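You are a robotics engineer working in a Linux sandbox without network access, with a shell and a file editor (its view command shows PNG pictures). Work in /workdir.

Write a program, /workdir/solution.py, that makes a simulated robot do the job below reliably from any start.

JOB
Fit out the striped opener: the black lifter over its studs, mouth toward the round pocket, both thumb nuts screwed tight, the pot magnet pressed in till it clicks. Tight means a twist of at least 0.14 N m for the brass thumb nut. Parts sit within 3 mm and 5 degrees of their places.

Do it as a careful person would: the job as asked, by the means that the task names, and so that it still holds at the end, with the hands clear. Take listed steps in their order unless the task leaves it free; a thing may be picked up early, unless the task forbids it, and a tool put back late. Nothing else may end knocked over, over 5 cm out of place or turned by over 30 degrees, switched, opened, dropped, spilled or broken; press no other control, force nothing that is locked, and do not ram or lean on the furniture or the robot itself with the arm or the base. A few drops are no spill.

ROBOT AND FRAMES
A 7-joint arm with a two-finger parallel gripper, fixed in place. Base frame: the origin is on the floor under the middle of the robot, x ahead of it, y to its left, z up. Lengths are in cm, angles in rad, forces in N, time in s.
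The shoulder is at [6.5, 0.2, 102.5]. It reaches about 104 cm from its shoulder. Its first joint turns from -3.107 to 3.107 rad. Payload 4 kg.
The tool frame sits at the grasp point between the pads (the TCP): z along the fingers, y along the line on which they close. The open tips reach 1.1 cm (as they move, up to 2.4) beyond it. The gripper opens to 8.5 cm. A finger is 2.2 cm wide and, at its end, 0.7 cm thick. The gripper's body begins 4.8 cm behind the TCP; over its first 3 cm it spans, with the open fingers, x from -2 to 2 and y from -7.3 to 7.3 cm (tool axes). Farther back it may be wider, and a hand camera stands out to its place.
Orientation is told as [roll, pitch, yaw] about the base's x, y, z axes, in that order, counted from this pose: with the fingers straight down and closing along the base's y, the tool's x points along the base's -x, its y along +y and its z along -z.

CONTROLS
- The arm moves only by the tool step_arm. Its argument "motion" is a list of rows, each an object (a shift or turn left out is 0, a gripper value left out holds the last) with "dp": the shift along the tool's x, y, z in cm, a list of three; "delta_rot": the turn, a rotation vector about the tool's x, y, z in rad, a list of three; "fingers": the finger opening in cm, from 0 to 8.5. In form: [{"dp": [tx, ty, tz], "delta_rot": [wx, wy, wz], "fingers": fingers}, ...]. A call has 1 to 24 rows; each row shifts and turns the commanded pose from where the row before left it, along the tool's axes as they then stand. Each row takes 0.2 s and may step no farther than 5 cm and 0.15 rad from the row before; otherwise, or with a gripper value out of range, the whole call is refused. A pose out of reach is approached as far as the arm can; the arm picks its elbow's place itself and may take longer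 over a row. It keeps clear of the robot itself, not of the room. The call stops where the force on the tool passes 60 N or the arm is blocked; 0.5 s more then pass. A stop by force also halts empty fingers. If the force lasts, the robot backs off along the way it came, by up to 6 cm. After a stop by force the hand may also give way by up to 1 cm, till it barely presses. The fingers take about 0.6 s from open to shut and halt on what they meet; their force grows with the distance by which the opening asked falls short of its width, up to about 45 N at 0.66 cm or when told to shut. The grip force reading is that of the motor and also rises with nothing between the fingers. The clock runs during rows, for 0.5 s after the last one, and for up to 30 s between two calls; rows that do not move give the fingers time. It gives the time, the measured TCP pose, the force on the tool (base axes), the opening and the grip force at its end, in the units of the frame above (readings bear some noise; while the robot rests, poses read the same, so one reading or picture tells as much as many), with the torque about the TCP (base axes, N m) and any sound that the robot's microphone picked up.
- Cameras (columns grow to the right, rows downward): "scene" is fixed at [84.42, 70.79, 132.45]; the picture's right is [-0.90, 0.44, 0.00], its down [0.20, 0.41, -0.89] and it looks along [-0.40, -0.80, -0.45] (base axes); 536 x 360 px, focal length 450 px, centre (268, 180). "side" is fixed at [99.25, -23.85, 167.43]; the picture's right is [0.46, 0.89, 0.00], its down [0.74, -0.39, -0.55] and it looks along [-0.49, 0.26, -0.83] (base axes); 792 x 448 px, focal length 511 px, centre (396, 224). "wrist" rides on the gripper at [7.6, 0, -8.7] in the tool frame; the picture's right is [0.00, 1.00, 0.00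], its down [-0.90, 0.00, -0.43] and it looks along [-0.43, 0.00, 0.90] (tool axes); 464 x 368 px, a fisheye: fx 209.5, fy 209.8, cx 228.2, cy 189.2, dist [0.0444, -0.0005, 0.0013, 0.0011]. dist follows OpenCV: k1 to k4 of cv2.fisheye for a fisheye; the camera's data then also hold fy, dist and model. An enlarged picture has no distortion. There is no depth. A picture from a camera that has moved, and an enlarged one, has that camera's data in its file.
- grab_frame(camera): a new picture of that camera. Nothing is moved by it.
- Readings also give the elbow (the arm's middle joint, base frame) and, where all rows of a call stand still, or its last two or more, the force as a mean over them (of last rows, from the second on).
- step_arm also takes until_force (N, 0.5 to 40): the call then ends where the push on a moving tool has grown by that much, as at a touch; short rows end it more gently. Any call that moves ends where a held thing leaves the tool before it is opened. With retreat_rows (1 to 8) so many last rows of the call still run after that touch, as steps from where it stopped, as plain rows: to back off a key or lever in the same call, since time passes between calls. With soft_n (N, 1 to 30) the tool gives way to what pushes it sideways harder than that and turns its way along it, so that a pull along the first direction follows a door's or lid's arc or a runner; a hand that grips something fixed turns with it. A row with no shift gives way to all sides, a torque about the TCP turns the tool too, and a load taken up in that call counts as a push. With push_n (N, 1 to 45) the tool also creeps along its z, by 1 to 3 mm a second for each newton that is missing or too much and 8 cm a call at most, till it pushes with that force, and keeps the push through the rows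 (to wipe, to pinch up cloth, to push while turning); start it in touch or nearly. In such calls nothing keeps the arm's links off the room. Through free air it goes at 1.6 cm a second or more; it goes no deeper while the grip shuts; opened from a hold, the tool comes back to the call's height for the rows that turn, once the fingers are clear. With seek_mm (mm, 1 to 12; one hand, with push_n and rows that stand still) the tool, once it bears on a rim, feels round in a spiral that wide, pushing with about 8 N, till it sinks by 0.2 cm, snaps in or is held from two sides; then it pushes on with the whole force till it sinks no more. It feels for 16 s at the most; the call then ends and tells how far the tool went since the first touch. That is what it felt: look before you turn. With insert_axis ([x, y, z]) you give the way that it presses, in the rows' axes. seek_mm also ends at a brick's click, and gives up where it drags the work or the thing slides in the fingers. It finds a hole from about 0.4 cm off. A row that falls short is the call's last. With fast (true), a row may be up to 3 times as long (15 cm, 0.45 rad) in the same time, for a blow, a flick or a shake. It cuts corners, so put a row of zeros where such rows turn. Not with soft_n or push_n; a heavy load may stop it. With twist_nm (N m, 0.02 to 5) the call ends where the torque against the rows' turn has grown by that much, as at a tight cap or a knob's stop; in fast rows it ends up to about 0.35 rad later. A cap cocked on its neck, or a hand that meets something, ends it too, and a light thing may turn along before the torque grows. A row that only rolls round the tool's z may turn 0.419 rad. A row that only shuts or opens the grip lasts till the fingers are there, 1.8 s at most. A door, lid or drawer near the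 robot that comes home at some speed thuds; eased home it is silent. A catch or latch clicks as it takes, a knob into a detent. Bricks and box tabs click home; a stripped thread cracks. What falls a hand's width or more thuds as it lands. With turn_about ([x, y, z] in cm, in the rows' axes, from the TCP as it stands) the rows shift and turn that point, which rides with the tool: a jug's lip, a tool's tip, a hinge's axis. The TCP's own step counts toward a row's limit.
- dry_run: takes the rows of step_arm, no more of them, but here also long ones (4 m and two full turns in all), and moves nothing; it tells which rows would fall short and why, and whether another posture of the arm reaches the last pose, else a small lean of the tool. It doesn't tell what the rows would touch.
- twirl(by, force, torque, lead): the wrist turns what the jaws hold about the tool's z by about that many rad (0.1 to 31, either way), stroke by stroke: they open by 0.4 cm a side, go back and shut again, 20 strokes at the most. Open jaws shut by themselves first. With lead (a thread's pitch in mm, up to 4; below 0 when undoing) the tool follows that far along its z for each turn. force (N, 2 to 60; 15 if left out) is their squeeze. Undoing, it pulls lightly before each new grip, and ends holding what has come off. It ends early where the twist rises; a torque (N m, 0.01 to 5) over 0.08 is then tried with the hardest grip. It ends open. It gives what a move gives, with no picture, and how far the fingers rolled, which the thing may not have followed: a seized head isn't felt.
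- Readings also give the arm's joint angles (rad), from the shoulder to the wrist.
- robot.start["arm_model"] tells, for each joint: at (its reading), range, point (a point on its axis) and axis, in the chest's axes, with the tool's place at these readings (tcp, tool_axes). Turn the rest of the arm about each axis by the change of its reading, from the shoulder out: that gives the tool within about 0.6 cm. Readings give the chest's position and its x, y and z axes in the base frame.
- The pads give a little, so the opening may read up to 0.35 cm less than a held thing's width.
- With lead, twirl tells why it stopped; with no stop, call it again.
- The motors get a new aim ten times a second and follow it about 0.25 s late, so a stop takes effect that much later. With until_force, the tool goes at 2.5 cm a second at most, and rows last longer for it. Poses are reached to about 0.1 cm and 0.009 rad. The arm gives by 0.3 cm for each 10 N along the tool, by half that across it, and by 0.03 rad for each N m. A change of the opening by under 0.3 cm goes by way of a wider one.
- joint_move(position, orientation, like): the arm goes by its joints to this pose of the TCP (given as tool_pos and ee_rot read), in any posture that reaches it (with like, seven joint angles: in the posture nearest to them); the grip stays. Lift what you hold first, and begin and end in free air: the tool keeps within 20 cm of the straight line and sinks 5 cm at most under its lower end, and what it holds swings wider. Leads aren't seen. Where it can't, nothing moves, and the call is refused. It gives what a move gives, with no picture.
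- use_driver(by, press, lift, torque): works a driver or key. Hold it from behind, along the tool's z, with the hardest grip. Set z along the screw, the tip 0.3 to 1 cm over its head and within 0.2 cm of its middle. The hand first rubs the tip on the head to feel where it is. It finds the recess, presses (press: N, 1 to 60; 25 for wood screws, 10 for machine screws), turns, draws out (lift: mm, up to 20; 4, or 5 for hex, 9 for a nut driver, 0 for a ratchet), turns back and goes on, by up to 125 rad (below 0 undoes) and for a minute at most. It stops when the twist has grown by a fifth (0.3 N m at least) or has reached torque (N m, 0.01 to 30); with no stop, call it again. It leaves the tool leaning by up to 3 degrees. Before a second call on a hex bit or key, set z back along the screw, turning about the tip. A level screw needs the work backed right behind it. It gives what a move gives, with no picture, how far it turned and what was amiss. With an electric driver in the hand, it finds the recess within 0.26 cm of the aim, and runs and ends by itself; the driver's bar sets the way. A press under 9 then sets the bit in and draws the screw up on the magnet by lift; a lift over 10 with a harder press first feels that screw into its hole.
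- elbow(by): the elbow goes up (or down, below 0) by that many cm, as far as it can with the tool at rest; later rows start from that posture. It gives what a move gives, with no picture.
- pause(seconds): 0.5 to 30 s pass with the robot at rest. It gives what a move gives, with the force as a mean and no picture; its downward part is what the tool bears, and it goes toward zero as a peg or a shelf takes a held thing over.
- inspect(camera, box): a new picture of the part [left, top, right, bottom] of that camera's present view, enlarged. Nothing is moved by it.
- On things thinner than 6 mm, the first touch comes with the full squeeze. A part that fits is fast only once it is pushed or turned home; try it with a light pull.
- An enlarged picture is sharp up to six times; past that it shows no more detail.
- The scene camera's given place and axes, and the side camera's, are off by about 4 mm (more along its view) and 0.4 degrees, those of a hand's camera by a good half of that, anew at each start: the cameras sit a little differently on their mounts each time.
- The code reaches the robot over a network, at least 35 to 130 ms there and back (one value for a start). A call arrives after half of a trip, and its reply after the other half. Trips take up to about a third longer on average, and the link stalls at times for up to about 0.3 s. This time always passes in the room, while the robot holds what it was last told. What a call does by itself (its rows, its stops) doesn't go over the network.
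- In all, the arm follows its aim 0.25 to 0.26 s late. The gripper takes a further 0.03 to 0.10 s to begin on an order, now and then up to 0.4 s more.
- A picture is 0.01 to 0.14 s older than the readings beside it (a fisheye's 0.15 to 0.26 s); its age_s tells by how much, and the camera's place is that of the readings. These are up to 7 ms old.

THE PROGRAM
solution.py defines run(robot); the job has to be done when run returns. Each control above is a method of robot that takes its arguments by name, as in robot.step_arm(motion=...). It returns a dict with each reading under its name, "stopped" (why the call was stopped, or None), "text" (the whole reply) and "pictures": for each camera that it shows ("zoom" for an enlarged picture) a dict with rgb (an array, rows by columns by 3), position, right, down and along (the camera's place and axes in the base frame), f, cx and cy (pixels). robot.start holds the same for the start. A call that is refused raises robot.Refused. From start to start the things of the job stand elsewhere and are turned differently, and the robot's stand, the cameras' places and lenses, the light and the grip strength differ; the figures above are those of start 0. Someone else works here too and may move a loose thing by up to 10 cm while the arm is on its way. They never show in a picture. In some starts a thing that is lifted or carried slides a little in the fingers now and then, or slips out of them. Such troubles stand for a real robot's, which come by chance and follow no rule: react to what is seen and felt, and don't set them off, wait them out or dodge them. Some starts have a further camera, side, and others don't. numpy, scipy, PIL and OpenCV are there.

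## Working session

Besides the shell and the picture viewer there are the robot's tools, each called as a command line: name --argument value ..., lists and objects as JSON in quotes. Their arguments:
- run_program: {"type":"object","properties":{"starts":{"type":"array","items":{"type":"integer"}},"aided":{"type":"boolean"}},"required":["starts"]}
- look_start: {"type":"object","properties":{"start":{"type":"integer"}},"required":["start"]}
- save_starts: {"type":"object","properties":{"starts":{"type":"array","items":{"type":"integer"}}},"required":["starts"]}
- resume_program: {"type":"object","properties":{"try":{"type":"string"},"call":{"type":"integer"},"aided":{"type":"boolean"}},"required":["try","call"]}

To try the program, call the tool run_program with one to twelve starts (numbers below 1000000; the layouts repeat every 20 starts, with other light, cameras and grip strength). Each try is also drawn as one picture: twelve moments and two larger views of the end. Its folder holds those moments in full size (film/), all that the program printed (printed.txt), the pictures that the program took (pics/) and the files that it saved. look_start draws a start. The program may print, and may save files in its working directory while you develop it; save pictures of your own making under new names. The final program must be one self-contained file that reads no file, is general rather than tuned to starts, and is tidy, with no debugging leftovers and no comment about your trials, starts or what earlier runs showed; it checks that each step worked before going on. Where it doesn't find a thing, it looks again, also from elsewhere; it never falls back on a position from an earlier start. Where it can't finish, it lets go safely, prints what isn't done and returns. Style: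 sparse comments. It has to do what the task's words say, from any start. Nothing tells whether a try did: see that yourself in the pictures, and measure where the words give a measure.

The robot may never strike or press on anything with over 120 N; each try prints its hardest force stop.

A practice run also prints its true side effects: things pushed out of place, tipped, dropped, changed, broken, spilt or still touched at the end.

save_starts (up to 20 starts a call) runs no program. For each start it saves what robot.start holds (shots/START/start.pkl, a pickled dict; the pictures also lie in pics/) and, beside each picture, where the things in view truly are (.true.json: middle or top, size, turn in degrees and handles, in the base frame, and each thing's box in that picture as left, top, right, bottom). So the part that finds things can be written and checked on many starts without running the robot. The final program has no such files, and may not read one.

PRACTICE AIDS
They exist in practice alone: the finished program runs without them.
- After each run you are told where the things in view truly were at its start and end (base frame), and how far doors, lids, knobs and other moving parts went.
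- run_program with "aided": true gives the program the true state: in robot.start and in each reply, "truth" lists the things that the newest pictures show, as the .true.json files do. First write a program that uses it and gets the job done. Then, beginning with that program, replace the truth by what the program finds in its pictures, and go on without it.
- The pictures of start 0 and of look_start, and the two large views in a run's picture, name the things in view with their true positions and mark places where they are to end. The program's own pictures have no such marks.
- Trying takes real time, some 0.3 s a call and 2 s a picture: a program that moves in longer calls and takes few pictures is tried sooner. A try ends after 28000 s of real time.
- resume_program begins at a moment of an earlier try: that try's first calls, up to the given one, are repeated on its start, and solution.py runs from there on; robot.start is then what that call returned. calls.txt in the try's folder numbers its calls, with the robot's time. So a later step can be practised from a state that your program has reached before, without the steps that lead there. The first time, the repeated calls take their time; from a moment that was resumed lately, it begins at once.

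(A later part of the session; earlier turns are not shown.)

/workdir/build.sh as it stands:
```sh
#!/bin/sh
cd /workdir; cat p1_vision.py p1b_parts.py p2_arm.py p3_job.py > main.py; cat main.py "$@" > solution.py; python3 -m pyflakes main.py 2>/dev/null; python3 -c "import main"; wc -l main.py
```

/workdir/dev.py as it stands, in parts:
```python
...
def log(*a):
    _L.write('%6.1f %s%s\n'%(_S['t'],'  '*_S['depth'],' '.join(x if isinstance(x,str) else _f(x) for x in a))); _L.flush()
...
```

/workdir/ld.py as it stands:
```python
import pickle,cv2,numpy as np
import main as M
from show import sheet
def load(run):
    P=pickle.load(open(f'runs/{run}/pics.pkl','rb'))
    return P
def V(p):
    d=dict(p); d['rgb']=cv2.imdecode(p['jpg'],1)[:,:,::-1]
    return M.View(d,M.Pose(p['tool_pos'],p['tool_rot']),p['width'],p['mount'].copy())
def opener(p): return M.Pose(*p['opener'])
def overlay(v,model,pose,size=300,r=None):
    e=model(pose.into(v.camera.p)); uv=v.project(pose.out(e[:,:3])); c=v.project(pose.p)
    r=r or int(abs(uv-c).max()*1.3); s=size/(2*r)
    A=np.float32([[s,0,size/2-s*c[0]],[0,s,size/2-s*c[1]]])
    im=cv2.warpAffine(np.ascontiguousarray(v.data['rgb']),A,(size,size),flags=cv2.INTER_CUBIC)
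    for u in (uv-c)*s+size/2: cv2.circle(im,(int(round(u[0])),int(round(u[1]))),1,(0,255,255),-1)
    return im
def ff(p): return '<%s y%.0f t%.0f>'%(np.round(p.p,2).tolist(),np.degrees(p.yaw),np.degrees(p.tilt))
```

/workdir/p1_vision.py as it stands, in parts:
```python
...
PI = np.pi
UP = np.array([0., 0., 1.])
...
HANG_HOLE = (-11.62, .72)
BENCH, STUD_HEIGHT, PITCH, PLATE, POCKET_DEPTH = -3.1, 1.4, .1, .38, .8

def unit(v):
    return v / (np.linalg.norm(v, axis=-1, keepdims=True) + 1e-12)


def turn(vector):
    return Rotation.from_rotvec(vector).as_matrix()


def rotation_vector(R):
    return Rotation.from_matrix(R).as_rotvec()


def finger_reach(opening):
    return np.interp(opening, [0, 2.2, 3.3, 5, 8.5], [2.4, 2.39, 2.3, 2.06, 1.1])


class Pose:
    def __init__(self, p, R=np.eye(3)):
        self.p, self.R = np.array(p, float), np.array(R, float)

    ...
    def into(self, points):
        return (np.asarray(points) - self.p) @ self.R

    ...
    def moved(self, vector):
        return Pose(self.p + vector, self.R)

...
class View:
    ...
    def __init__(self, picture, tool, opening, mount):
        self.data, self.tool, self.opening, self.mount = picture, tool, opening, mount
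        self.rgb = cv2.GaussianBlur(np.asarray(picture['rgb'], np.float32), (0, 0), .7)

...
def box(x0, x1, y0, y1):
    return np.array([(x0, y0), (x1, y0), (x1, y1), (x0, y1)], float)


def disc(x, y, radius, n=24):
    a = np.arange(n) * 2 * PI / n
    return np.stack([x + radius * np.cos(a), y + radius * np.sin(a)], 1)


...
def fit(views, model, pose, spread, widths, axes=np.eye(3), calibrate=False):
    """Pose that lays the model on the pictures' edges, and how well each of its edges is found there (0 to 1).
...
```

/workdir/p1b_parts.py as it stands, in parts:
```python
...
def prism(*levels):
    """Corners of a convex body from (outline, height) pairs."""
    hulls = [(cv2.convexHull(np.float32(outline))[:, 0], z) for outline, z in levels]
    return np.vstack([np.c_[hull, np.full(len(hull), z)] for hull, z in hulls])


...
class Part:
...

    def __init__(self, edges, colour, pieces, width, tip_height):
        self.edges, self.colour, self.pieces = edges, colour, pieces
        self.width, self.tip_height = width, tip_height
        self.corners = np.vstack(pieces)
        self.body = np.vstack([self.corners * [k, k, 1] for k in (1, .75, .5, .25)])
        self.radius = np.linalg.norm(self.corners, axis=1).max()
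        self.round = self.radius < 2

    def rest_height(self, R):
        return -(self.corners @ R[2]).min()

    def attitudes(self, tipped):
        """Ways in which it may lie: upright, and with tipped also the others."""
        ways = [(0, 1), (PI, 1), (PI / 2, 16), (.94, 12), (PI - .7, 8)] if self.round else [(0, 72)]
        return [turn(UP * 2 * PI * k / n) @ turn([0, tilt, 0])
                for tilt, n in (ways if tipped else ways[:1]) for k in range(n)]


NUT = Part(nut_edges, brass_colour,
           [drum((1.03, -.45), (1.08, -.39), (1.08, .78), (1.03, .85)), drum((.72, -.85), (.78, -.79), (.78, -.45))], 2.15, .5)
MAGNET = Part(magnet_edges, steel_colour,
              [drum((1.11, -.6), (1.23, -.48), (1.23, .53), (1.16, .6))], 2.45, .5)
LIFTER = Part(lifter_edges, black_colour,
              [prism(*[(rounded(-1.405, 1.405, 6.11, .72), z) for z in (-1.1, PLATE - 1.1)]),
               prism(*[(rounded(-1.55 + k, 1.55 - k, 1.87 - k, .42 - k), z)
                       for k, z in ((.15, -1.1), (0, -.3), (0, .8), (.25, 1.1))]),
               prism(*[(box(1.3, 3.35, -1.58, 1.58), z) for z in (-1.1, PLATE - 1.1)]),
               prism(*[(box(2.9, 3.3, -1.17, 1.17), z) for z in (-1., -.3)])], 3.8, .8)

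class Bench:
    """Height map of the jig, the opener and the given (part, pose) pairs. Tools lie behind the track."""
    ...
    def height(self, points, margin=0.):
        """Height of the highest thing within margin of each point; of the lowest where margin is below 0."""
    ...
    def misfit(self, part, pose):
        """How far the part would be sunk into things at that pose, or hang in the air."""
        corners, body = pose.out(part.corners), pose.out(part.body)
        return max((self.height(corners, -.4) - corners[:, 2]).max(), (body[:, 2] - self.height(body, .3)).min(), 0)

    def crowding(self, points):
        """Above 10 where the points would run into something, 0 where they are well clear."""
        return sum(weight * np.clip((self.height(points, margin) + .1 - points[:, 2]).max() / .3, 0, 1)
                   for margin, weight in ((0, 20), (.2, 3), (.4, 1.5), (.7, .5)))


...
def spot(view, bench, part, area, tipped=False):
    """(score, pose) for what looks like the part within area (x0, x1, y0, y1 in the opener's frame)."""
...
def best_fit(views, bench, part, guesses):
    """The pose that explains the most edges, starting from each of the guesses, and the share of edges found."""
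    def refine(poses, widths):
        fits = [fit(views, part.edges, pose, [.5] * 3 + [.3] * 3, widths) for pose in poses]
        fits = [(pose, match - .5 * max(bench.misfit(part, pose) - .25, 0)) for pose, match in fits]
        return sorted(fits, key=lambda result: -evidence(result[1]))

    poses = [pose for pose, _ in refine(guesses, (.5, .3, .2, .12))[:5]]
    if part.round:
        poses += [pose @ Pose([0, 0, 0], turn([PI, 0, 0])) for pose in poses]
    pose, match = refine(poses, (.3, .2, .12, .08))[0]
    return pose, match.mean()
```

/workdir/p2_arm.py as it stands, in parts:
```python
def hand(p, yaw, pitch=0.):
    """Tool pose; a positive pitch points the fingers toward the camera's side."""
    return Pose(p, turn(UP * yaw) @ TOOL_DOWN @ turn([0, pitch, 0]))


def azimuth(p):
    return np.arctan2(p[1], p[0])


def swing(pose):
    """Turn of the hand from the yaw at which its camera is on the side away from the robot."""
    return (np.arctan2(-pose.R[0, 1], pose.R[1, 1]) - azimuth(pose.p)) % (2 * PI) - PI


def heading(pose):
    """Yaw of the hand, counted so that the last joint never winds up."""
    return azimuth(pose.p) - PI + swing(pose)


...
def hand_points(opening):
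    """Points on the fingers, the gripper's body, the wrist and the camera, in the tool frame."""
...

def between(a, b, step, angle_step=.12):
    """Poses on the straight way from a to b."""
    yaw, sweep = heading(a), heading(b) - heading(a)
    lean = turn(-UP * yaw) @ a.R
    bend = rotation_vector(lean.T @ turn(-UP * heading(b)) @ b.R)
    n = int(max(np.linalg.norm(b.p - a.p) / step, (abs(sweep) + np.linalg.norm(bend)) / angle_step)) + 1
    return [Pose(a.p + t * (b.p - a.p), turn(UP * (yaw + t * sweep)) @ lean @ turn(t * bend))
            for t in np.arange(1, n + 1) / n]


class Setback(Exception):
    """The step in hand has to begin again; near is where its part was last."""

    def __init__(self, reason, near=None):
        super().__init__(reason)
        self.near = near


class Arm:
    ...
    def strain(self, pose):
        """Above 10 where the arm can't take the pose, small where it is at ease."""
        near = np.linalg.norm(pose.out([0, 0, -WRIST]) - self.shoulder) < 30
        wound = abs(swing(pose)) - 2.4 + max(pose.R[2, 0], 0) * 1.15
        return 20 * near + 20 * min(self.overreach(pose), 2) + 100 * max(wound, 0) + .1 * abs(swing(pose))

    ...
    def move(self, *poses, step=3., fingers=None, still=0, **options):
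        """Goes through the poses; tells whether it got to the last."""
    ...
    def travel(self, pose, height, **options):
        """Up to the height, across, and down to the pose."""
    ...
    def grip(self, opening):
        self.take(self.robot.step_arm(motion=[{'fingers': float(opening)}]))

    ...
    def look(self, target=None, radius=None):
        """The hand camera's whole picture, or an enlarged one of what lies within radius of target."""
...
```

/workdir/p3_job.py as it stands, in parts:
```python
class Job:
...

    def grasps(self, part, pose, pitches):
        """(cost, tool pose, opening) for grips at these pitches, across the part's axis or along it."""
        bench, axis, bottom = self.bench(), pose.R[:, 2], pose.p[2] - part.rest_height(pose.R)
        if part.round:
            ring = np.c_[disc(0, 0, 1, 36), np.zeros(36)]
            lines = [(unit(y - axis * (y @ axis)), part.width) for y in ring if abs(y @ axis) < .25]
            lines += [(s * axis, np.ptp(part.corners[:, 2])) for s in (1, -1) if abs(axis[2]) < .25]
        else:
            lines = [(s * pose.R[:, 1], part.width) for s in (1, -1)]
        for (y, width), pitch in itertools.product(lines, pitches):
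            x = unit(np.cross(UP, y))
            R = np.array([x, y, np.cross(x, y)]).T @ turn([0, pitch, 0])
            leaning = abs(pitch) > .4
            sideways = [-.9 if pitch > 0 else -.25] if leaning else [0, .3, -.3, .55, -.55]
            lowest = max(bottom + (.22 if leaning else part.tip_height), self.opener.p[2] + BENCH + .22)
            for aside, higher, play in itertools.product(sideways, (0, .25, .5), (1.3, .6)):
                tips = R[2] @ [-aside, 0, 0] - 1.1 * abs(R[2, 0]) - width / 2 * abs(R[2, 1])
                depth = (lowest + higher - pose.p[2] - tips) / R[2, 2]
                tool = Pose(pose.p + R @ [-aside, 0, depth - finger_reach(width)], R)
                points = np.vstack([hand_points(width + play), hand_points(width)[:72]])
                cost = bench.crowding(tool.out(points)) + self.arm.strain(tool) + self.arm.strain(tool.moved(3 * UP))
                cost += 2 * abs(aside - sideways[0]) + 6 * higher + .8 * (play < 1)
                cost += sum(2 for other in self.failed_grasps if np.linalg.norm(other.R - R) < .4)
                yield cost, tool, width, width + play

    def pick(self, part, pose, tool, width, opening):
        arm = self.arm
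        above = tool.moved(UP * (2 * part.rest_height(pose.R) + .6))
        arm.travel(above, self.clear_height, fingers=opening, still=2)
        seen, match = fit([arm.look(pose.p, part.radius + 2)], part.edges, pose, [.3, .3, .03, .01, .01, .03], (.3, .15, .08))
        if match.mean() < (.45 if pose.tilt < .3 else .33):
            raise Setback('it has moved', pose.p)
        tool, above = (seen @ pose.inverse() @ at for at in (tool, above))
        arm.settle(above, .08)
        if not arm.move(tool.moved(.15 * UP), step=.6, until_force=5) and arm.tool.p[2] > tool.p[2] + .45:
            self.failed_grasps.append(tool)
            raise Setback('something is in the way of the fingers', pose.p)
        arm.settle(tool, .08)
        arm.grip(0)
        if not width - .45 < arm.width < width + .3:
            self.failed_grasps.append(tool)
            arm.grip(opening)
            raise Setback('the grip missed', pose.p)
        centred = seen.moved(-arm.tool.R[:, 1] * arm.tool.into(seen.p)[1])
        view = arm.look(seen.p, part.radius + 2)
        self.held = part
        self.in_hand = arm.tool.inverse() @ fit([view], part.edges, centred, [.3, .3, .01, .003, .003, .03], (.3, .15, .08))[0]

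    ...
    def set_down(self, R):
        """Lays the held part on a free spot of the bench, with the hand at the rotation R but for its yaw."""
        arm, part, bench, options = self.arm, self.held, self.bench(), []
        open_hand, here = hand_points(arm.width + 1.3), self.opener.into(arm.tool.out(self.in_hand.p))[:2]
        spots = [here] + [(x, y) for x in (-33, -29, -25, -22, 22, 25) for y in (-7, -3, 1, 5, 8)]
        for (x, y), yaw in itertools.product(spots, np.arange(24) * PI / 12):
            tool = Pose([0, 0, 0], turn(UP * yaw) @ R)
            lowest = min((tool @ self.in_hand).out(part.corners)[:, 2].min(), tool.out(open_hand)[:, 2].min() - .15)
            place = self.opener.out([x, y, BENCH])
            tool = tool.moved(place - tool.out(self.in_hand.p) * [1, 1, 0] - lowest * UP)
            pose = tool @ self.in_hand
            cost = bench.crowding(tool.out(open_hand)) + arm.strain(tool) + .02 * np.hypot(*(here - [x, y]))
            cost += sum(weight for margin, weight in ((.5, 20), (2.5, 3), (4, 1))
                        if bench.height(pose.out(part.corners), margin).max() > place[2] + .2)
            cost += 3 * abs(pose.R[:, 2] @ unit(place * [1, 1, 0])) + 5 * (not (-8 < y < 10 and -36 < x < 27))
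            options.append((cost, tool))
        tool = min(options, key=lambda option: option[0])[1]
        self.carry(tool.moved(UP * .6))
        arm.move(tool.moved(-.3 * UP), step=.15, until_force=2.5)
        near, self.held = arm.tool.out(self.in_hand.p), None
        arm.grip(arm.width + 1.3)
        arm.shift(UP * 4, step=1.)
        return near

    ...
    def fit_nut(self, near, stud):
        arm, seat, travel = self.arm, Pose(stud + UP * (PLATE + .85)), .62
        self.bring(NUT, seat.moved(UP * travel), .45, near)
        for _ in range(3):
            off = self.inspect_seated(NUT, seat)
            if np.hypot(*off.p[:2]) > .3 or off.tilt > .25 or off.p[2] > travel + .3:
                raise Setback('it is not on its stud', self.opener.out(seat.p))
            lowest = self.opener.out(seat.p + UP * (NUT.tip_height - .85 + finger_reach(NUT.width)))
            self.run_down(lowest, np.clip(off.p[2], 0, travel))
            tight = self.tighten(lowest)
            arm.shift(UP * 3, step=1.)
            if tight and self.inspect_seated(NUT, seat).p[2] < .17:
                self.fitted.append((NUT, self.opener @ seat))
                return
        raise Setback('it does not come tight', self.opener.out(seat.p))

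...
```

View /workdir/pics/t22.png

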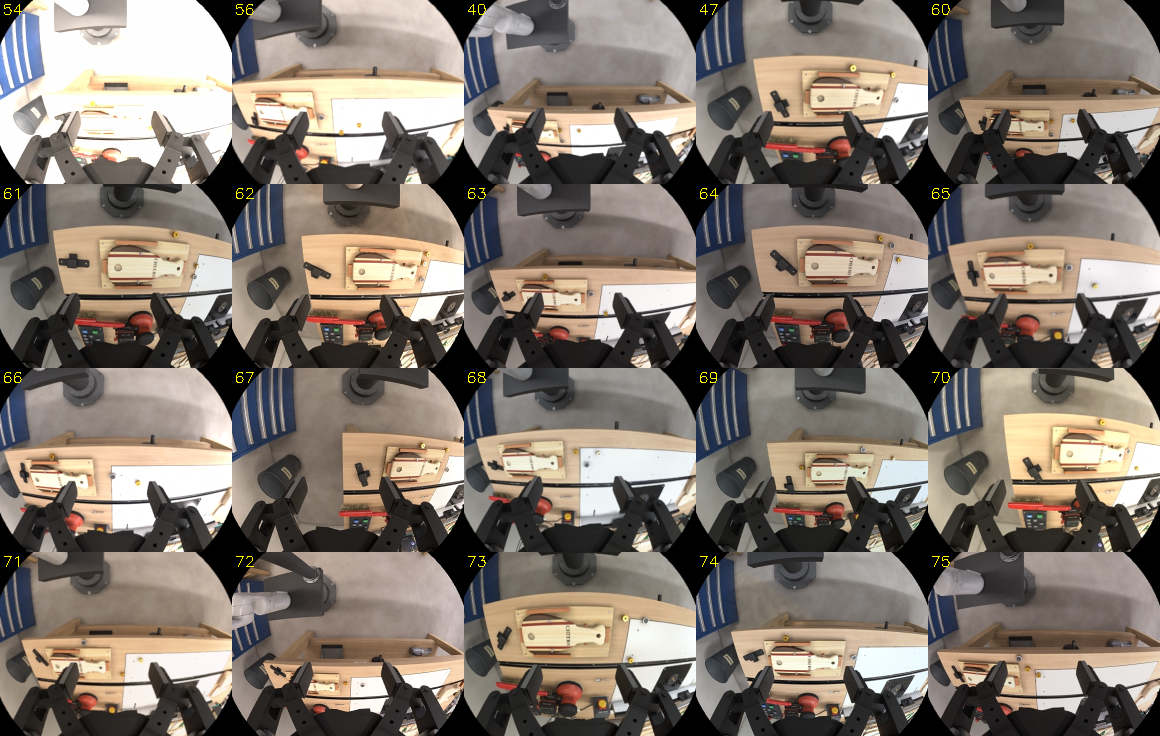

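save_starts --starts '[200,201,202,203,204,205,206,207,208,209,210,211,212,213,214,215,216,217,218,219]'

```text
shots/200: start.pkl, pics/000_scene.true.json, pics/000_wrist.true.json, pics/000_side.true.json
shots/201: start.pkl, pics/000_scene.true.json, pics/000_wrist.true.json, pics/000_side.true.json
shots/202: start.pkl, pics/000_scene.true.json, pics/000_wrist.true.json, pics/000_side.true.json
shots/203: start.pkl, pics/000_scene.true.json, pics/000_wrist.true.json, pics/000_side.true.json
shots/204: start.pkl, pics/000_scene.true.json, pics/000_wrist.true.json, pics/000_side.true.json
shots/205: start.pkl, pics/000_scene.true.json, pics/000_wrist.true.json, pics/000_side.true.json
shots/206: start.pkl, pics/000_scene.true.json, pics/000_wrist.true.json, pics/000_side.true.json
shots/207: start.pkl, pics/000_scene.true.json, pics/000_wrist.true.json, pics/000_side.true.json
shots/208: start.pkl, pics/000_scene.true.json, pics/000_wrist.true.json, pics/000_side.true.json
shots/209: start.pkl, pics/000_scene.true.json, pics/000_wrist.true.json, pics/000_side.true.json
shots/210: start.pkl, pics/000_scene.true.json, pics/000_wrist.true.json, pics/000_side.true.json
shots/211: start.pkl, pics/000_scene.true.json, pics/000_wrist.true.json, pics/000_side.true.json
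shots/212: start.pkl, pics/000_scene.true.json, pics/000_wrist.true.json, pics/000_side.true.json
shots/213: start.pkl, pics/000_scene.true.json, pics/000_wrist.true.json, pics/000_side.true.json
shots/214: start.pkl, pics/000_scene.true.json, pics/000_wrist.true.json, pics/000_side.true.json
shots/215: start.pkl, pics/000_scene.true.json, pics/000_wrist.true.json, pics/000_side.true.json
shots/216: start.pkl, pics/000_scene.true.json, pics/000_wrist.true.json, pics/000_side.true.json
shots/217: start.pkl, pics/000_scene.true.json, pics/000_wrist.true.json, pics/000_side.true.json
shots/218: start.pkl, pics/000_scene.true.json, pics/000_wrist.true.json, pics/000_side.true.json
shots/219: start.pkl, pics/000_scene.true.json, pics/000_wrist.true.json, pics/000_side.true.json
```

save_starts --starts '[220,221,222,223,224,225,226,227,228,229,230,231,232,233,234,235,236,237,238,239]'

```text
shots/220: start.pkl, pics/000_scene.true.json, pics/000_wrist.true.json, pics/000_side.true.json
shots/221: start.pkl, pics/000_scene.true.json, pics/000_wrist.true.json, pics/000_side.true.json
shots/222: start.pkl, pics/000_scene.true.json, pics/000_wrist.true.json, pics/000_side.true.json
shots/223: start.pkl, pics/000_scene.true.json, pics/000_wrist.true.json, pics/000_side.true.json
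shots/224: start.pkl, pics/000_scene.true.json, pics/000_wrist.true.json, pics/000_side.true.json
shots/225: start.pkl, pics/000_scene.true.json, pics/000_wrist.true.json, pics/000_side.true.json
shots/226: start.pkl, pics/000_scene.true.json, pics/000_wrist.true.json, pics/000_side.true.json
shots/227: start.pkl, pics/000_scene.true.json, pics/000_wrist.true.json, pics/000_side.true.json
shots/228: start.pkl, pics/000_scene.true.json, pics/000_wrist.true.json, pics/000_side.true.json
shots/229: start.pkl, pics/000_scene.true.json, pics/000_wrist.true.json, pics/000_side.true.json
shots/230: start.pkl, pics/000_scene.true.json, pics/000_wrist.true.json, pics/000_side.true.json
shots/231: start.pkl, pics/000_scene.true.json, pics/000_wrist.true.json, pics/000_side.true.json
shots/232: start.pkl, pics/000_scene.true.json, pics/000_wrist.true.json, pics/000_side.true.json
shots/233: start.pkl, pics/000_scene.true.json, pics/000_wrist.true.json, pics/000_side.true.json
shots/234: start.pkl, pics/000_scene.true.json, pics/000_wrist.true.json, pics/000_side.true.json
shots/235: start.pkl, pics/000_scene.true.json, pics/000_wrist.true.json, pics/000_side.true.json
shots/236: start.pkl, pics/000_scene.true.json, pics/000_wrist.true.json, pics/000_side.true.json
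shots/237: start.pkl, pics/000_scene.true.json, pics/000_wrist.true.json, pics/000_side.true.json
shots/238: start.pkl, pics/000_scene.true.json, pics/000_wrist.true.json, pics/000_side.true.json
shots/239: start.pkl, pics/000_scene.true.json, pics/000_wrist.true.json, pics/000_side.true.json
```

save_starts --starts '[240,241,242,243,244,245,246,247,248,249,250,251,252,253,254,255,256,257,258,259]'

```text
shots/240: start.pkl, pics/000_scene.true.json, pics/000_wrist.true.json, pics/000_side.true.json
shots/241: start.pkl, pics/000_scene.true.json, pics/000_wrist.true.json, pics/000_side.true.json
shots/242: start.pkl, pics/000_scene.true.json, pics/000_wrist.true.json, pics/000_side.true.json
shots/243: start.pkl, pics/000_scene.true.json, pics/000_wrist.true.json, pics/000_side.true.json
shots/244: start.pkl, pics/000_scene.true.json, pics/000_wrist.true.json, pics/000_side.true.json
shots/245: start.pkl, pics/000_scene.true.json, pics/000_wrist.true.json, pics/000_side.true.json
shots/246: start.pkl, pics/000_scene.true.json, pics/000_wrist.true.json, pics/000_side.true.json
shots/247: start.pkl, pics/000_scene.true.json, pics/000_wrist.true.json, pics/000_side.true.json
shots/248: start.pkl, pics/000_scene.true.json, pics/000_wrist.true.json, pics/000_side.true.json
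shots/249: start.pkl, pics/000_scene.true.json, pics/000_wrist.true.json, pics/000_side.true.json
shots/250: start.pkl, pics/000_scene.true.json, pics/000_wrist.true.json, pics/000_side.true.json
shots/251: start.pkl, pics/000_scene.true.json, pics/000_wrist.true.json, pics/000_side.true.json
shots/252: start.pkl, pics/000_scene.true.json, pics/000_wrist.true.json, pics/000_side.true.json
shots/253: start.pkl, pics/000_scene.true.json, pics/000_wrist.true.json, pics/000_side.true.json
shots/254: start.pkl, pics/000_scene.true.json, pics/000_wrist.true.json, pics/000_side.true.json
shots/255: start.pkl, pics/000_scene.true.json, pics/000_wrist.true.json, pics/000_side.true.json
shots/256: start.pkl, pics/000_scene.true.json, pics/000_wrist.true.json, pics/000_side.true.json
shots/257: start.pkl, pics/000_scene.true.json, pics/000_wrist.true.json, pics/000_side.true.json
shots/258: start.pkl, pics/000_scene.true.json, pics/000_wrist.true.json, pics/000_side.true.json
shots/259: start.pkl, pics/000_scene.true.json, pics/000_wrist.true.json, pics/000_side.true.json
```

save_starts --starts '[260,261,262,263,264,265,266,267,268,269,270,271,272,273,274,275,276,277,278,279]'

```text
shots/260: start.pkl, pics/000_scene.true.json, pics/000_wrist.true.json, pics/000_side.true.json
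shots/261: start.pkl, pics/000_scene.true.json, pics/000_wrist.true.json, pics/000_side.true.json
shots/262: start.pkl, pics/000_scene.true.json, pics/000_wrist.true.json, pics/000_side.true.json
shots/263: start.pkl, pics/000_scene.true.json, pics/000_wrist.true.json, pics/000_side.true.json
shots/264: start.pkl, pics/000_scene.true.json, pics/000_wrist.true.json, pics/000_side.true.json
shots/265: start.pkl, pics/000_scene.true.json, pics/000_wrist.true.json, pics/000_side.true.json
shots/266: start.pkl, pics/000_scene.true.json, pics/000_wrist.true.json, pics/000_side.true.json
shots/267: start.pkl, pics/000_scene.true.json, pics/000_wrist.true.json, pics/000_side.true.json
shots/268: start.pkl, pics/000_scene.true.json, pics/000_wrist.true.json, pics/000_side.true.json
shots/269: start.pkl, pics/000_scene.true.json, pics/000_wrist.true.json, pics/000_side.true.json
shots/270: start.pkl, pics/000_scene.true.json, pics/000_wrist.true.json, pics/000_side.true.json
shots/271: start.pkl, pics/000_scene.true.json, pics/000_wrist.true.json, pics/000_side.true.json
shots/272: start.pkl, pics/000_scene.true.json, pics/000_wrist.true.json, pics/000_side.true.json
shots/273: start.pkl, pics/000_scene.true.json, pics/000_wrist.true.json, pics/000_side.true.json
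shots/274: start.pkl, pics/000_scene.true.json, pics/000_wrist.true.json, pics/000_side.true.json
shots/275: start.pkl, pics/000_scene.true.json, pics/000_wrist.true.json, pics/000_side.true.json
shots/276: start.pkl, pics/000_scene.true.json, pics/000_wrist.true.json, pics/000_side.true.json
shots/277: start.pkl, pics/000_scene.true.json, pics/000_wrist.true.json, pics/000_side.true.json
shots/278: start.pkl, pics/000_scene.true.json, pics/000_wrist.true.json, pics/000_side.true.json
shots/279: start.pkl, pics/000_scene.true.json, pics/000_wrist.true.json, pics/000_side.true.json
```

```bash
cd /workdir && cat > t23.py <<'E'
import pickle,cv2,numpy as np,os
out=[]
for s in sorted(int(a) for a in os.listdir('shots')):
    d=pickle.load(open(f'shots/{s}/start.pkl','rb')); P=d['pictures']
    r=np.asarray(P['wrist']['rgb'])
    out.append((int(np.median(r)),s,round((r.min(2)>250).mean(),2),[ (int(np.median(P[c]['rgb']))) for c in('scene','side') if c in P]))
out.sort(); print(len(out)); print(out[:6]); print(out[-14:])
print('scene',sorted((o[3][0],o[1]) for o in out)[:4],sorted((o[3][0],o[1]) for o in out)[-6:])
print('side',sorted((o[3][1],o[1]) for o in out if len(o[3])>1)[-6:],sum(len(o[3])>1 for o in out))
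E
python3 t23.py
```

```text
120
[(82, 256, np.float64(0.0), [101, 100]), (83, 18, np.float64(0.0), [94, 109]), (83, 249, np.float64(0.0), [94, 115]), (85, 3, np.float64(0.0), [107, 102]), (89, 245, np.float64(0.0), [115, 89]), (93, 234, np.float64(0.02), [101, 97])]
[(131, 265, np.float64(0.0), [129, 121]), (133, 6, np.float64(0.03), [105, 122]), (133, 70, np.float64(0.03), [135, 119]), (133, 230, np.float64(0.06), [136, 146]), (134, 275, np.float64(0.09), [103, 110]), (137, 209, np.float64(0.02), [130, 115]), (139, 238, np.float64(0.04), [110, 109]), (141, 231, np.float64(0.06), [136, 112]), (141, 240, np.float64(0.03), [135, 136]), (144, 13, np.float64(0.09), [138, 143]), (145, 263, np.float64(0.12), [134, 117]), (149, 66, np.float64(0.11), [119, 135]), (168, 56, np.float64(0.13), [132, 170]), (253, 54, np.float64(0.49), [127, 119])]
scene [(80, 233), (83, 266), (88, 268), (90, 16)] [(148, 264), (150, 200), (152, 237), (158, 7), (160, 226), (164, 250)]
side [(143, 267), (146, 230), (148, 227), (153, 205), (157, 206), (170, 56)] 120
```

```bash
cd /workdir; cat > ex.sh <<'E'
#!/bin/sh
# ex.sh RUN PATTERN N(th) LINES : log without motion lines from the Nth match on
awk -v p="$2" -v k="$3" '$0~p{n++} n>=k' runs/$1/log.txt | grep -v "^ *[0-9.]* *\. " | sed 's/ mb nut\[[^]]*\] y-*[0-9]* t0//g; s/ magnet\[[^]]*\] y-*[0-9]* t0//' | head -$4 | cut -c1-${5:-170}
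E
chmod +x ex.sh; ./ex.sh 018_start42 FORCED 1 22; echo; ./ex.sh 018_start40 FORCED 2 16
```

```text
  94.1     FORCED DROP lifter 22
 108.4 > fit_lifter  [44.44, 12.1, 95.39]
 108.4   > locate  lifter [44.44, 12.1, 95.39]
 109.8       pic V15 lifter[44.3, 12.9, 88.6] y-89 t90
 109.8     < overlook [[0.381, <[42.88, 12.7, 87.23] y110.0 t0.0>]]
 109.8     > measure  lifter <[42.88, 12.7, 87.23] y110.0 t0.0>
 109.8       pic V16 lifter[44.3, 12.9, 88.6] y-89 t90
 115.5       pic V17 lifter[44.3, 12.9, 88.6] y-89 t90
 115.5       < best_fit [<[43.09, 12.45, 87.22] y105.3 t1.7>, 0.178]
 120.2       pic V18 lifter[44.3, 12.9, 88.6] y-89 t90
 125.6       pic V19 lifter[44.3, 12.9, 88.6] y-89 t90
 125.6       < best_fit [<[42.91, 12.9, 87.33] y99.4 t0.6>, 0.151]
 125.6     < measure None
 133.2       pic V20 lifter[44.3, 12.9, 88.6] y-89 t90
 133.2     < overlook [[0.386, <[42.88, 12.7, 87.23] y110.0 t0.0>]]
 137.9       pic V21 lifter[44.3, 12.9, 88.6] y-89 t90
 137.9     < overlook [[0.392, <[50.28, 6.04, 87.23] y-170.0 t0.0>], [0.261, <[58.88, -13.56, 84.13] y180.0 t0.0>]]
 143.2       pic V22 lifter[44.3, 12.9, 88.6] y-89 t90
 143.2     < overlook [[0.437, <[43.08, 11.84, 87.23] y-75.0 t0.0>], [0.266, <[58.48, 0.64, 84.13] y-175.0 t0.0>], [0.262, <[58.48, 10.44, 84.13] y175.0 t0.0>]]
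 149.3       pic V23 lifter[44.3, 12.9, 88.6] y-89 t90
 149.3     < overlook [[0.296, <[58.08, 30.84, 84.13] y-0.0 t0.0>], [0.275, <[58.48, 40.04, 84.13] y-175.0 t0.0>]]
 155.1       pic V24 lifter[44.3, 12.9, 88.6] y-89 t90

 137.6     FORCED DROP lifter 7
 147.3 > fit_lifter  [64.51, -2.92, 95.48]
 147.3   > locate  lifter [64.51, -2.92, 95.48]
 148.7       pic V22 lifter[64.7, -1.5, 88.6] y-91 t90
 148.7     < overlook []
 153.4       pic V23 lifter[64.7, -1.5, 88.6] y-91 t90
 153.4     < overlook [[0.463, <[70.17, -9.0, 87.25] y-169.7 t0.0>], [0.289, <[79.06, -28.76, 84.15] y0.3 t0.0>]]
 158.7       pic V24 lifter[64.7, -1.5, 88.6] y-91 t90
 158.7     < overlook [[0.459, <[66.34, -2.62, 87.25] y80.3 t0.0>], [0.262, <[78.55, -4.76, 84.15] y175.3 t0.0>], [0.260, <[78.6, -14.36, 84.15] y-174.7 t0.0>], [0.254, <
 165.0       pic V25 lifter[64.7, -1.5, 88.6] y-91 t90
 165.0     < overlook [[0.295, <[78.06, 15.83, 84.15] y-179.7 t0.0>], [0.264, <[78.62, 25.04, 84.15] y-174.7 t0.0>]]
 170.9       pic V26 lifter[64.7, -1.5, 88.6] y-91 t90
 170.9     < overlook [[0.262, <[78.76, -5.16, 84.15] y175.3 t0.0>]]
 174.7       pic V27 lifter[64.7, -1.5, 88.6] y-91 t90
 174.7     < overlook [[0.437, <[66.34, -2.22, 87.25] y70.3 t0.0>]]
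 174.7     > measure  lifter <[66.34, -2.22, 87.25] y70.3 t0.0>
```

```bash
cd /workdir && ./ex.sh 018_start52 FORCED 2 24 150; awk '/FORCED/{n++} n>=2' runs/018_start52/log.txt | sed -n '/> pick/,/> fit_lifter/p' | sed 's/ j \[[^]]*\]//; s/ mb nut.*//' | head -14 | cut -c1-170; echo; awk '/> fit_nut/{n++} n>=4' runs/018_start56/log.txt | sed -n '/< locate/,/> fit_nut/p' | sed 's/lifter\[[^]]*\] y-*[0-9]* t0//' | head -14 | cut -c1-250
```

```text
 134.6     FORCED DROP lifter 7
 143.0 > fit_lifter  [49.02, -4.08, 92.41]
 143.0   > locate  lifter [49.02, -4.08, 92.41]
 144.4       pic V22 lifter[48.1, -4.0, 85.9] y-180 t18
 144.4     < overlook [[0.434, <[49.08, -2.28, 87.23] y4.9 t0.0>], [0.284, <[40.47, -2.87, 84.13] y-10.1 t0.0>]]
 144.4     > measure  lifter <[49.08, -2.28, 87.23] y4.9 t0.0>
 144.4       pic V23 lifter[48.1, -4.0, 85.9] y-180 t18
 149.8       pic V24 lifter[48.1, -4.0, 85.9] y-180 t18
 149.8       < best_fit [<[49.04, -3.82, 85.42] y-177.8 t10.3>, 0.031]
 154.7       pic V25 lifter[48.1, -4.0, 85.9] y-180 t18
 160.2       pic V26 lifter[48.1, -4.0, 85.9] y-180 t18
 160.2       < best_fit [<[49.0, -4.08, 86.0] y-179.9 t18.0>, 0.536]
 160.2     < measure <[49.0, -4.08, 86.0] y-179.9 t18.0>
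 160.2   < locate <[49.0, -4.08, 86.0] y-179.9 t18.0>
 160.2   > pick  lifter <[49.0, -4.08, 86.0] y-179.9 t18.0> <[48.8, -4.32, 86.77] y-2.4 t157.9> 3.800 5.100
 169.6     pic V27 lifter[48.1, -4.0, 85.9] y-180 t18
 169.6     < fit [V27] lifter_edges [<[48.99, -4.06, 86.0] y-179.9 t18.0>, m0.50/116]
 179.1 > fit_lifter  [49.0, -4.08, 86.0]
 179.1   > locate  lifter [49.0, -4.08, 86.0]
 180.5       pic V28 lifter[48.1, -4.0, 85.8] y-180 t18
 180.5     < overlook [[0.432, <[49.08, -2.28, 87.23] y4.9 t0.0>], [0.279, <[40.47, -2.87, 84.13] y-10.1 t0.0>]]
 180.5     > measure  lifter <[49.08, -2.28, 87.23] y4.9 t0.0>
 180.5       pic V29 lifter[48.1, -4.0, 85.8] y-180 t18
 186.3       pic V30 lifter[48.1, -4.0, 85.8] y-180 t18
 160.2   > pick  lifter <[49.0, -4.08, 86.0] y-179.9 t18.0> <[48.8, -4.32, 86.77] y-2.4 t157.9> 3.800 5.100
 169.6     . [48.77, -4.34, 93.21] [-0.304, 0.241, 3.1] F [-0.5, -0.4, -0.2] T [0.03, 0.01, 0.03] w 5.110 
 169.6     pic V27 lifter[48.1, -4.0, 85.9] y-180 t18
 169.6     < fit [V27] lifter_edges [<[48.99, -4.06, 86.0] y-179.9 t18.0>, m0.50/116]
 170.8     . [48.77, -4.33, 93.21] [-0.304, 0.241, 3.1] F [-0.9, 0.1, 0.1] T [-0.01, 0.0, -0.01] w 5.110 
 174.2     . [48.76, -4.32, 87.39] [-0.302, 0.239, 3.1] F [-1.0, -0.6, 1.3] T [-0.05, 0.04, -0.04] w 5.110 stopped in row 11: the force on the tool changed by as much as 
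 176.4 . [48.77, -4.38, 98.33] [-0.302, 0.241, 3.1] F [-0.8, 0.3, 0.1] T [0.02, -0.03, -0.01] w 5.110 
 178.0 . [48.81, -4.43, 98.37] [0.002, 0.002, 3.058] F [-0.1, 0.0, -0.4] T [-0.01, -0.03, 0.01] w 8.520 
 179.1 . [48.77, -4.26, 98.38] [0.002, 0.0, 3.051] F [0.0, 0.4, -0.1] T [-0.01, -0.01, 0.01] w 8.520 
 179.1 > fit_lifter  [49.0, -4.08, 86.0]
 196.4   > pick  lifter <[48.99, -4.07, 86.01] y-179.9 t18.0> <[49.21, -4.3, 86.78] y6.1 t158.0> 3.800 5.100
 205.6     . [49.13, -4.28, 93.21] [-0.305, -0.239, -3.033] F [-0.6, -0.9, -0.2] T [0.01, -0.03, 0.04] w 5.130 
 205.6     pic V33 lifter[48.1, -4.0, 85.8] y-180 t18
 205.6     < fit [V33] lifter_edges [<[49.0, -4.07, 86.0] y-179.8 t17.8>, m0.63/124]

 435.9   < locate <[58.2, 37.17, 84.08] y29.2 t90.7>
 435.9   > turn_over  thumb nut <[58.2, 37.17, 84.08] y29.2 t90.7>
 435.9     > pick  thumb nut <[58.2, 37.17, 84.08] y29.2 t90.7> <[57.49, 38.29, 85.88] y122.5 t150.0> 2.150 3.450
 445.1       . [58.96, 36.29, 92.28] [0.0, -0.215, -2.695] F [0.0, 0.2, 0.8] T [0.0, 0.01, -0.01] w 3.450 j [0.6, 0.04, 2.05, -0.14] out of reach, approached as far as the arm can: row 13 (row 13: joint 4, 6 at its end (1 is at the shoulder); short b
 445.1       pic V76  mb nut[54.4, 0.0, 87.9] y171 t0 mb nut[58.2, 37.1, 84.1] y-149 t90 magnet[51.9, 22.1, 83.6] y75 t0
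 445.1       < fit [V76] nut_edges [<[58.15, 37.21, 84.08] y28.7 t90.7>, m0.84/45]
 446.2       . [58.86, 36.28, 92.16] [0.0, -0.218, -2.641] F [-0.2, 0.4, -0.2] T [0.03, 0.0, 0.01] w 3.450 j [0.61, 0.05, 2.05, -0.08] out of reach, approached as far as the arm can: row 1 (row 1: joint 4, 6 at its end (1 is at the shoulder); short b
 447.5 . [58.63, 36.23, 93.34] [-0.002, -0.213, -2.641] F [-0.6, 0.4, 0.2] T [-0.01, -0.03, -0.01] w 3.450 j [0.54, 0.03, 2.07, -0.09] out of reach, approached as far as the arm can: row 2 (row 2: joint 4, 6 at its end (1 is at the shoulder); short b
 449.2 . [58.86, 36.25, 98.22] [0.002, -0.003, -2.594] F [0.7, 0.4, 0.4] T [0.01, -0.03, 0.0] w 8.520 j [0.59, 0.68, 1.63, 0.13] 
 450.6 . [58.87, 36.24, 98.33] [0.002, -0.003, -2.594] F [-0.6, 0.3, 0.2] T [-0.01, -0.01, 0.01] w 8.520 j [0.38, 0.68, 1.61, 0.07] 
 450.6 > fit_nut  [57.46, 38.33, 88.66] [3.55, -4.91, 0.0]
 465.0   < locate <[58.18, 37.19, 84.07] y41.8 t89.4>
 465.0   > turn_over  thumb nut <[58.18, 37.19, 84.07] y41.8 t89.4>
 465.0     > pick  thumb nut <[58.18, 37.19, 84.07] y41.8 t89.4> <[57.5, 38.33, 85.88] y120.7 t150.0> 2.150 3.450
```

```bash
cd /workdir && python3 - <<'E'
s=open('p2_arm.py').read()
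old=s[s.index("def swing(pose):"):s.index("def heading(pose):")]
new='''def lean(pose):
    """Rotation vector that tips a hand from straight down to where this one points."""
    return unit(np.cross(pose.R[:, 2], UP)) * (PI - pose.tilt)


def swing(pose):
    """Turn of the hand from the yaw at which its camera is on the side away from the robot."""
    y = turn(-lean(pose)) @ pose.R[:, 1]
    return (np.arctan2(-y[0], y[1]) - azimuth(pose.p)) % (2 * PI) - PI


'''
s=s.replace(old,new)
old=s[s.index("def between(a, b"):s.index("class Setback")]
new='''def between(a, b, step, angle_step=.12):
    """Poses from a to b, on a way that is straight for the wrist as well as for the fingers."""
    start, end = (np.r_[pose.p, lean(pose), heading(pose)] for pose in (a, b))
    shift, tip, sweep = (np.linalg.norm(change) for change in np.split(end - start, (3, 6)))
    n = int(max(shift / step, (tip + sweep) / angle_step)) + 1
    return [Pose(s[:3], turn(s[3:6]) @ hand(s[:3], s[6]).R) for s in np.linspace(start, end, n + 1)[1:]]


'''
s=s.replace(old,new)
open('p2_arm.py','w').write(s)

s=open('p1b_parts.py').read()
s=s.replace('''        ways = [(0, 1), (PI, 1), (PI / 2, 16), (.94, 12), (PI - .7, 8)] if self.round else [(0, 72)]''',
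'''        ways = [(0, 1), (PI, 1), (PI / 2, 16), (.94, 12), (PI - .7, 8)] if self.round else [(0, 72), (-PI / 2, 72)]''')
s=s.replace('''    if part.round:
        poses += [pose @ Pose([0, 0, 0], turn([PI, 0, 0])) for pose in poses]
''','''    poses += [pose @ Pose([0, 0, 0], turn([PI, 0, 0])) for pose in poses]
''')
open('p1b_parts.py','w').write(s)

s=open('p3_job.py').read()
old=s[s.index("    def grasps(self"):s.index("        seen, match = fit([arm.look(pose.p, part.radius + 2)]")]
new='''    def holds(self, part, pose, leaning):
        """(closing line, width, middle, normal, level): the finger tips have to stay above level along normal."""
        x, y, z = pose.R.T
        if part.round:
            floor = max(pose.p[2] - part.rest_height(pose.R) + (.22 if leaning else .5), self.opener.p[2] + BENCH + .22)
            ring = np.c_[disc(0, 0, 1, 36), np.zeros(36)]
            lines = [(unit(way - z * (way @ z)), part.width) for way in ring if abs(way @ z) < .25]
            lines += [(s * z, np.ptp(part.corners[:, 2])) for s in (1, -1) if abs(z[2]) < .25]
            return [(way, width, pose.p, UP, floor) for way, width in lines]
        if z[2] > -.5:
            return [(s * y, part.width, pose.p, z, z @ pose.p - .3) for s in (1, -1)]
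        return [(s * y, LIP_WIDTH, pose.out([2.3, 0, -.8]), x, x @ pose.p + 1.75) for s in (1, -1)]

    def grasps(self, part, pose, pitches):
        """(cost, tool pose, width, opening) for the grips at these pitches."""
        bench = self.bench()
        for pitch in pitches:
            leaning = part.round and abs(pitch) > .4
            sideways = [-.9 if pitch > 0 else -.25] if leaning else [0, .3, -.3, .55, -.55]
            for y, width, middle, normal, level in self.holds(part, pose, leaning):
                x = unit(np.cross(UP, y))
                R = np.array([x, y, np.cross(x, y)]).T @ turn([0, pitch, 0])
                n = normal @ R
                for aside, higher, play in itertools.product(sideways, (0, .25, .5), (1.3, .6)) if n[2] < -.3 else ():
                    tips = normal @ middle - aside * n[0] - 1.1 * abs(n[0]) - width / 2 * abs(n[1])
                    tool = Pose(middle + R @ [-aside, 0, (level + higher - tips) / n[2] - finger_reach(width)], R)
                    points = np.vstack([hand_points(width + play), hand_points(width)[:72]])
                    cost = bench.crowding(tool.out(points)) + self.arm.strain(tool) + self.arm.strain(tool.moved(3 * UP))
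                    cost += 2 * abs(aside - sideways[0]) + 6 * higher + .8 * (play < 1) + 3 * (n[2] > -.7 and not part.round)
                    cost += sum(2 for other in self.failed_grasps if np.linalg.norm(other.R - R) < .4)
                    yield cost, tool, width, width + play

    def pick(self, part, pose, tool, width, opening):
        arm, y = self.arm, tool.R[:, 1]
        self.failed_grasps.append(tool)
        rise = unit(UP - y * y[2])
        above = tool.moved(rise * (min(2 * part.rest_height(pose.R), 3) + .6))
        arm.travel(above, self.clear_height, fingers=opening, still=2)
'''
s=s.replace(old,new)
s=s.replace('''        if not arm.move(tool.moved(.15 * UP), step=.6, until_force=5) and arm.tool.p[2] > tool.p[2] + .45:
            self.failed_grasps.append(tool)
''','''        if not arm.move(tool.moved(.15 * rise), step=.6, until_force=5) and arm.tool.p[2] > tool.p[2] + .45:
''')
s=s.replace('''            self.failed_grasps.append(tool)
            arm.grip(opening)
            raise Setback('the grip missed', pose.p)
''','''            arm.grip(opening)
            raise Setback('the grip missed', pose.p)
        self.failed_grasps.pop()
''')
s=s.replace("if bench.height(pose.out(part.corners), margin).max() > place[2] + .2)","if bench.height(pose.out(part.body), margin).max() > place[2] + .2)")
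open('p3_job.py','w').write(s)

s=open('p1b_parts.py').read()
s=s.replace("def __init__(self, edges, colour, pieces, width, tip_height):","def __init__(self, edges, colour, pieces, width):")
s=s.replace('''        self.edges, self.colour, self.pieces = edges, colour, pieces
        self.width, self.tip_height = width, tip_height
''','''        self.edges, self.colour, self.pieces, self.width = edges, colour, pieces, width
''')
s=s.replace("2.15, .5)","2.15)").replace("2.45, .5)","2.45)").replace("3.8, .8)","3.8)")
s=s.replace("prism(*[(box(1.3, 3.35, -1.58, 1.58), z)","prism(*[(box(1.3, 3.35, -LIP_WIDTH / 2, LIP_WIDTH / 2), z)")
open('p1b_parts.py','w').write(s)
s=open('p1_vision.py').read()
s=s.replace("BENCH, STUD_HEIGHT, PITCH, PLATE, POCKET_DEPTH = -3.1, 1.4, .1, .38, .8","BENCH, STUD_HEIGHT, PITCH, POCKET_DEPTH = -3.1, 1.4, .1, .8\nPLATE, LIP_WIDTH = .38, 3.16")
open('p1_vision.py','w').write(s)
s=open('p3_job.py').read()
s=s.replace("UP * (NUT.tip_height - .85 + finger_reach(NUT.width))","UP * (finger_reach(NUT.width) - .35)")
open('p3_job.py','w').write(s)
E
grep -n tip_height p*.py; ./build.sh dev.py
cat > t24.py <<'E'
from ld import *
import time
rng=np.random.default_rng(0)
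for _ in range(200):
    a,b=[M.hand(rng.uniform([40,-20,85],[70,40,95]),rng.uniform(-5,-1),rng.uniform(-.6,1.1))@M.Pose([0,0,0],M.turn([rng.uniform(-.3,.3),0,0])) for _ in range(2)]
    w=[a]+M.between(a,b,3.); assert np.allclose(w[-1].R,b.R,atol=1e-6) and max(np.linalg.norm(M.rotation_vector(p.R.T@q.R)) for p,q in zip(w,w[1:]))<.14
ims=[]
for run,ov,ids in (('018_start42',(15,20,22),(16,17,18,19)),('018_start40',(22,24,27),(28,29,30,31))):
    P=load(run); b=M.Bench(opener(P[ov[0]])); tr=[t['centre'] for t in P[ov[0]]['truth'] if 'lifter' in t['name']][0]; x,y,_=b.opener.into(tr)
    for i in ov:
        t=time.time(); h=M.spot(V(P[i]),b,M.LIFTER,(x-12,x+12,y-12,y+12),True); print(run,i,tr,[('%.2f'%s,ff(p)) for s,p in h[:3]],'%.1fs'%(time.time()-t))
    vs=[V(P[i]) for i in ids]; h=M.spot(vs[0],b,M.LIFTER,(x-2,x+2,y-2,y+2),True); print([('%.2f'%s,ff(p)) for s,p in h[:3]])
    p,s=M.best_fit(vs,b,M.LIFTER,[p for _,p in h[:8]]); print(ff(p),s,b.misfit(M.LIFTER,p))
    ims+=[overlay(v,M.LIFTER.edges,p,250) for v in vs]
cv2.imwrite('pics/t24.png',np.vstack([np.hstack(ims[:4]),np.hstack(ims[4:])])[:,:,::-1])
E
python3 t24.py
```

```text
1153 main.py
018_start42 15 [44.3, 12.9, 88.6] [('0.67', '<[44.28, 12.7, 87.68] y-91 t90>'), ('0.54', '<[43.38, 12.7, 85.78] y-91 t90>'), ('0.52', '<[38.78, 9.3, 85.78] y-91 t90>')] 4.0s
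018_start42 20 [44.3, 12.9, 88.6] [('0.67', '<[44.48, 12.9, 87.68] y-91 t90>'), ('0.52', '<[38.78, 9.3, 85.78] y-91 t90>'), ('0.51', '<[45.58, 12.9, 85.78] y-91 t90>')] 3.5s
018_start42 22 [44.3, 12.9, 88.6] [('0.67', '<[44.48, 13.1, 87.68] y-91 t90>'), ('0.56', '<[44.28, 13.1, 87.68] y-91 t90>'), ('0.54', '<[44.28, 12.7, 87.68] y-91 t90>')] 3.6s
[('0.72', '<[44.5, 12.7, 87.68] y-91 t90>'), ('0.50', '<[44.5, 12.9, 87.68] y-91 t90>'), ('0.46', '<[44.7, 12.7, 87.68] y-91 t90>')]
<[44.28, 12.98, 87.77] y-94 t89> 0.6301063338047238 0.08330490547550085
018_start40 22 [64.7, -1.5, 88.6] [('0.72', '<[64.94, -1.5, 87.7] y-129 t90>'), ('0.69', '<[65.24, -1.5, 85.8] y-129 t90>'), ('0.59', '<[64.54, -1.5, 87.7] y-129 t90>')] 3.6s
018_start40 24 [64.7, -1.5, 88.6] [('0.78', '<[64.74, -1.5, 87.7] y-129 t90>'), ('0.67', '<[65.44, -1.7, 85.8] y-129 t90>'), ('0.64', '<[64.74, -1.3, 87.7] y-129 t90>')] 3.6s
018_start40 27 [64.7, -1.5, 88.6] [('0.71', '<[64.94, -1.5, 87.7] y-129 t90>'), ('0.67', '<[65.24, -1.5, 85.8] y-129 t90>'), ('0.59', '<[64.74, -1.5, 87.7] y-129 t90>')] 3.5s
[('0.70', '<[64.9, -1.5, 87.7] y-129 t90>'), ('0.58', '<[64.7, -1.5, 87.7] y-129 t90>'), ('0.46', '<[64.5, -1.5, 87.7] y-129 t90>')]
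<[64.67, -1.48, 87.72] y-153 t90> 0.6598363236166289 0.010405551189705875
```

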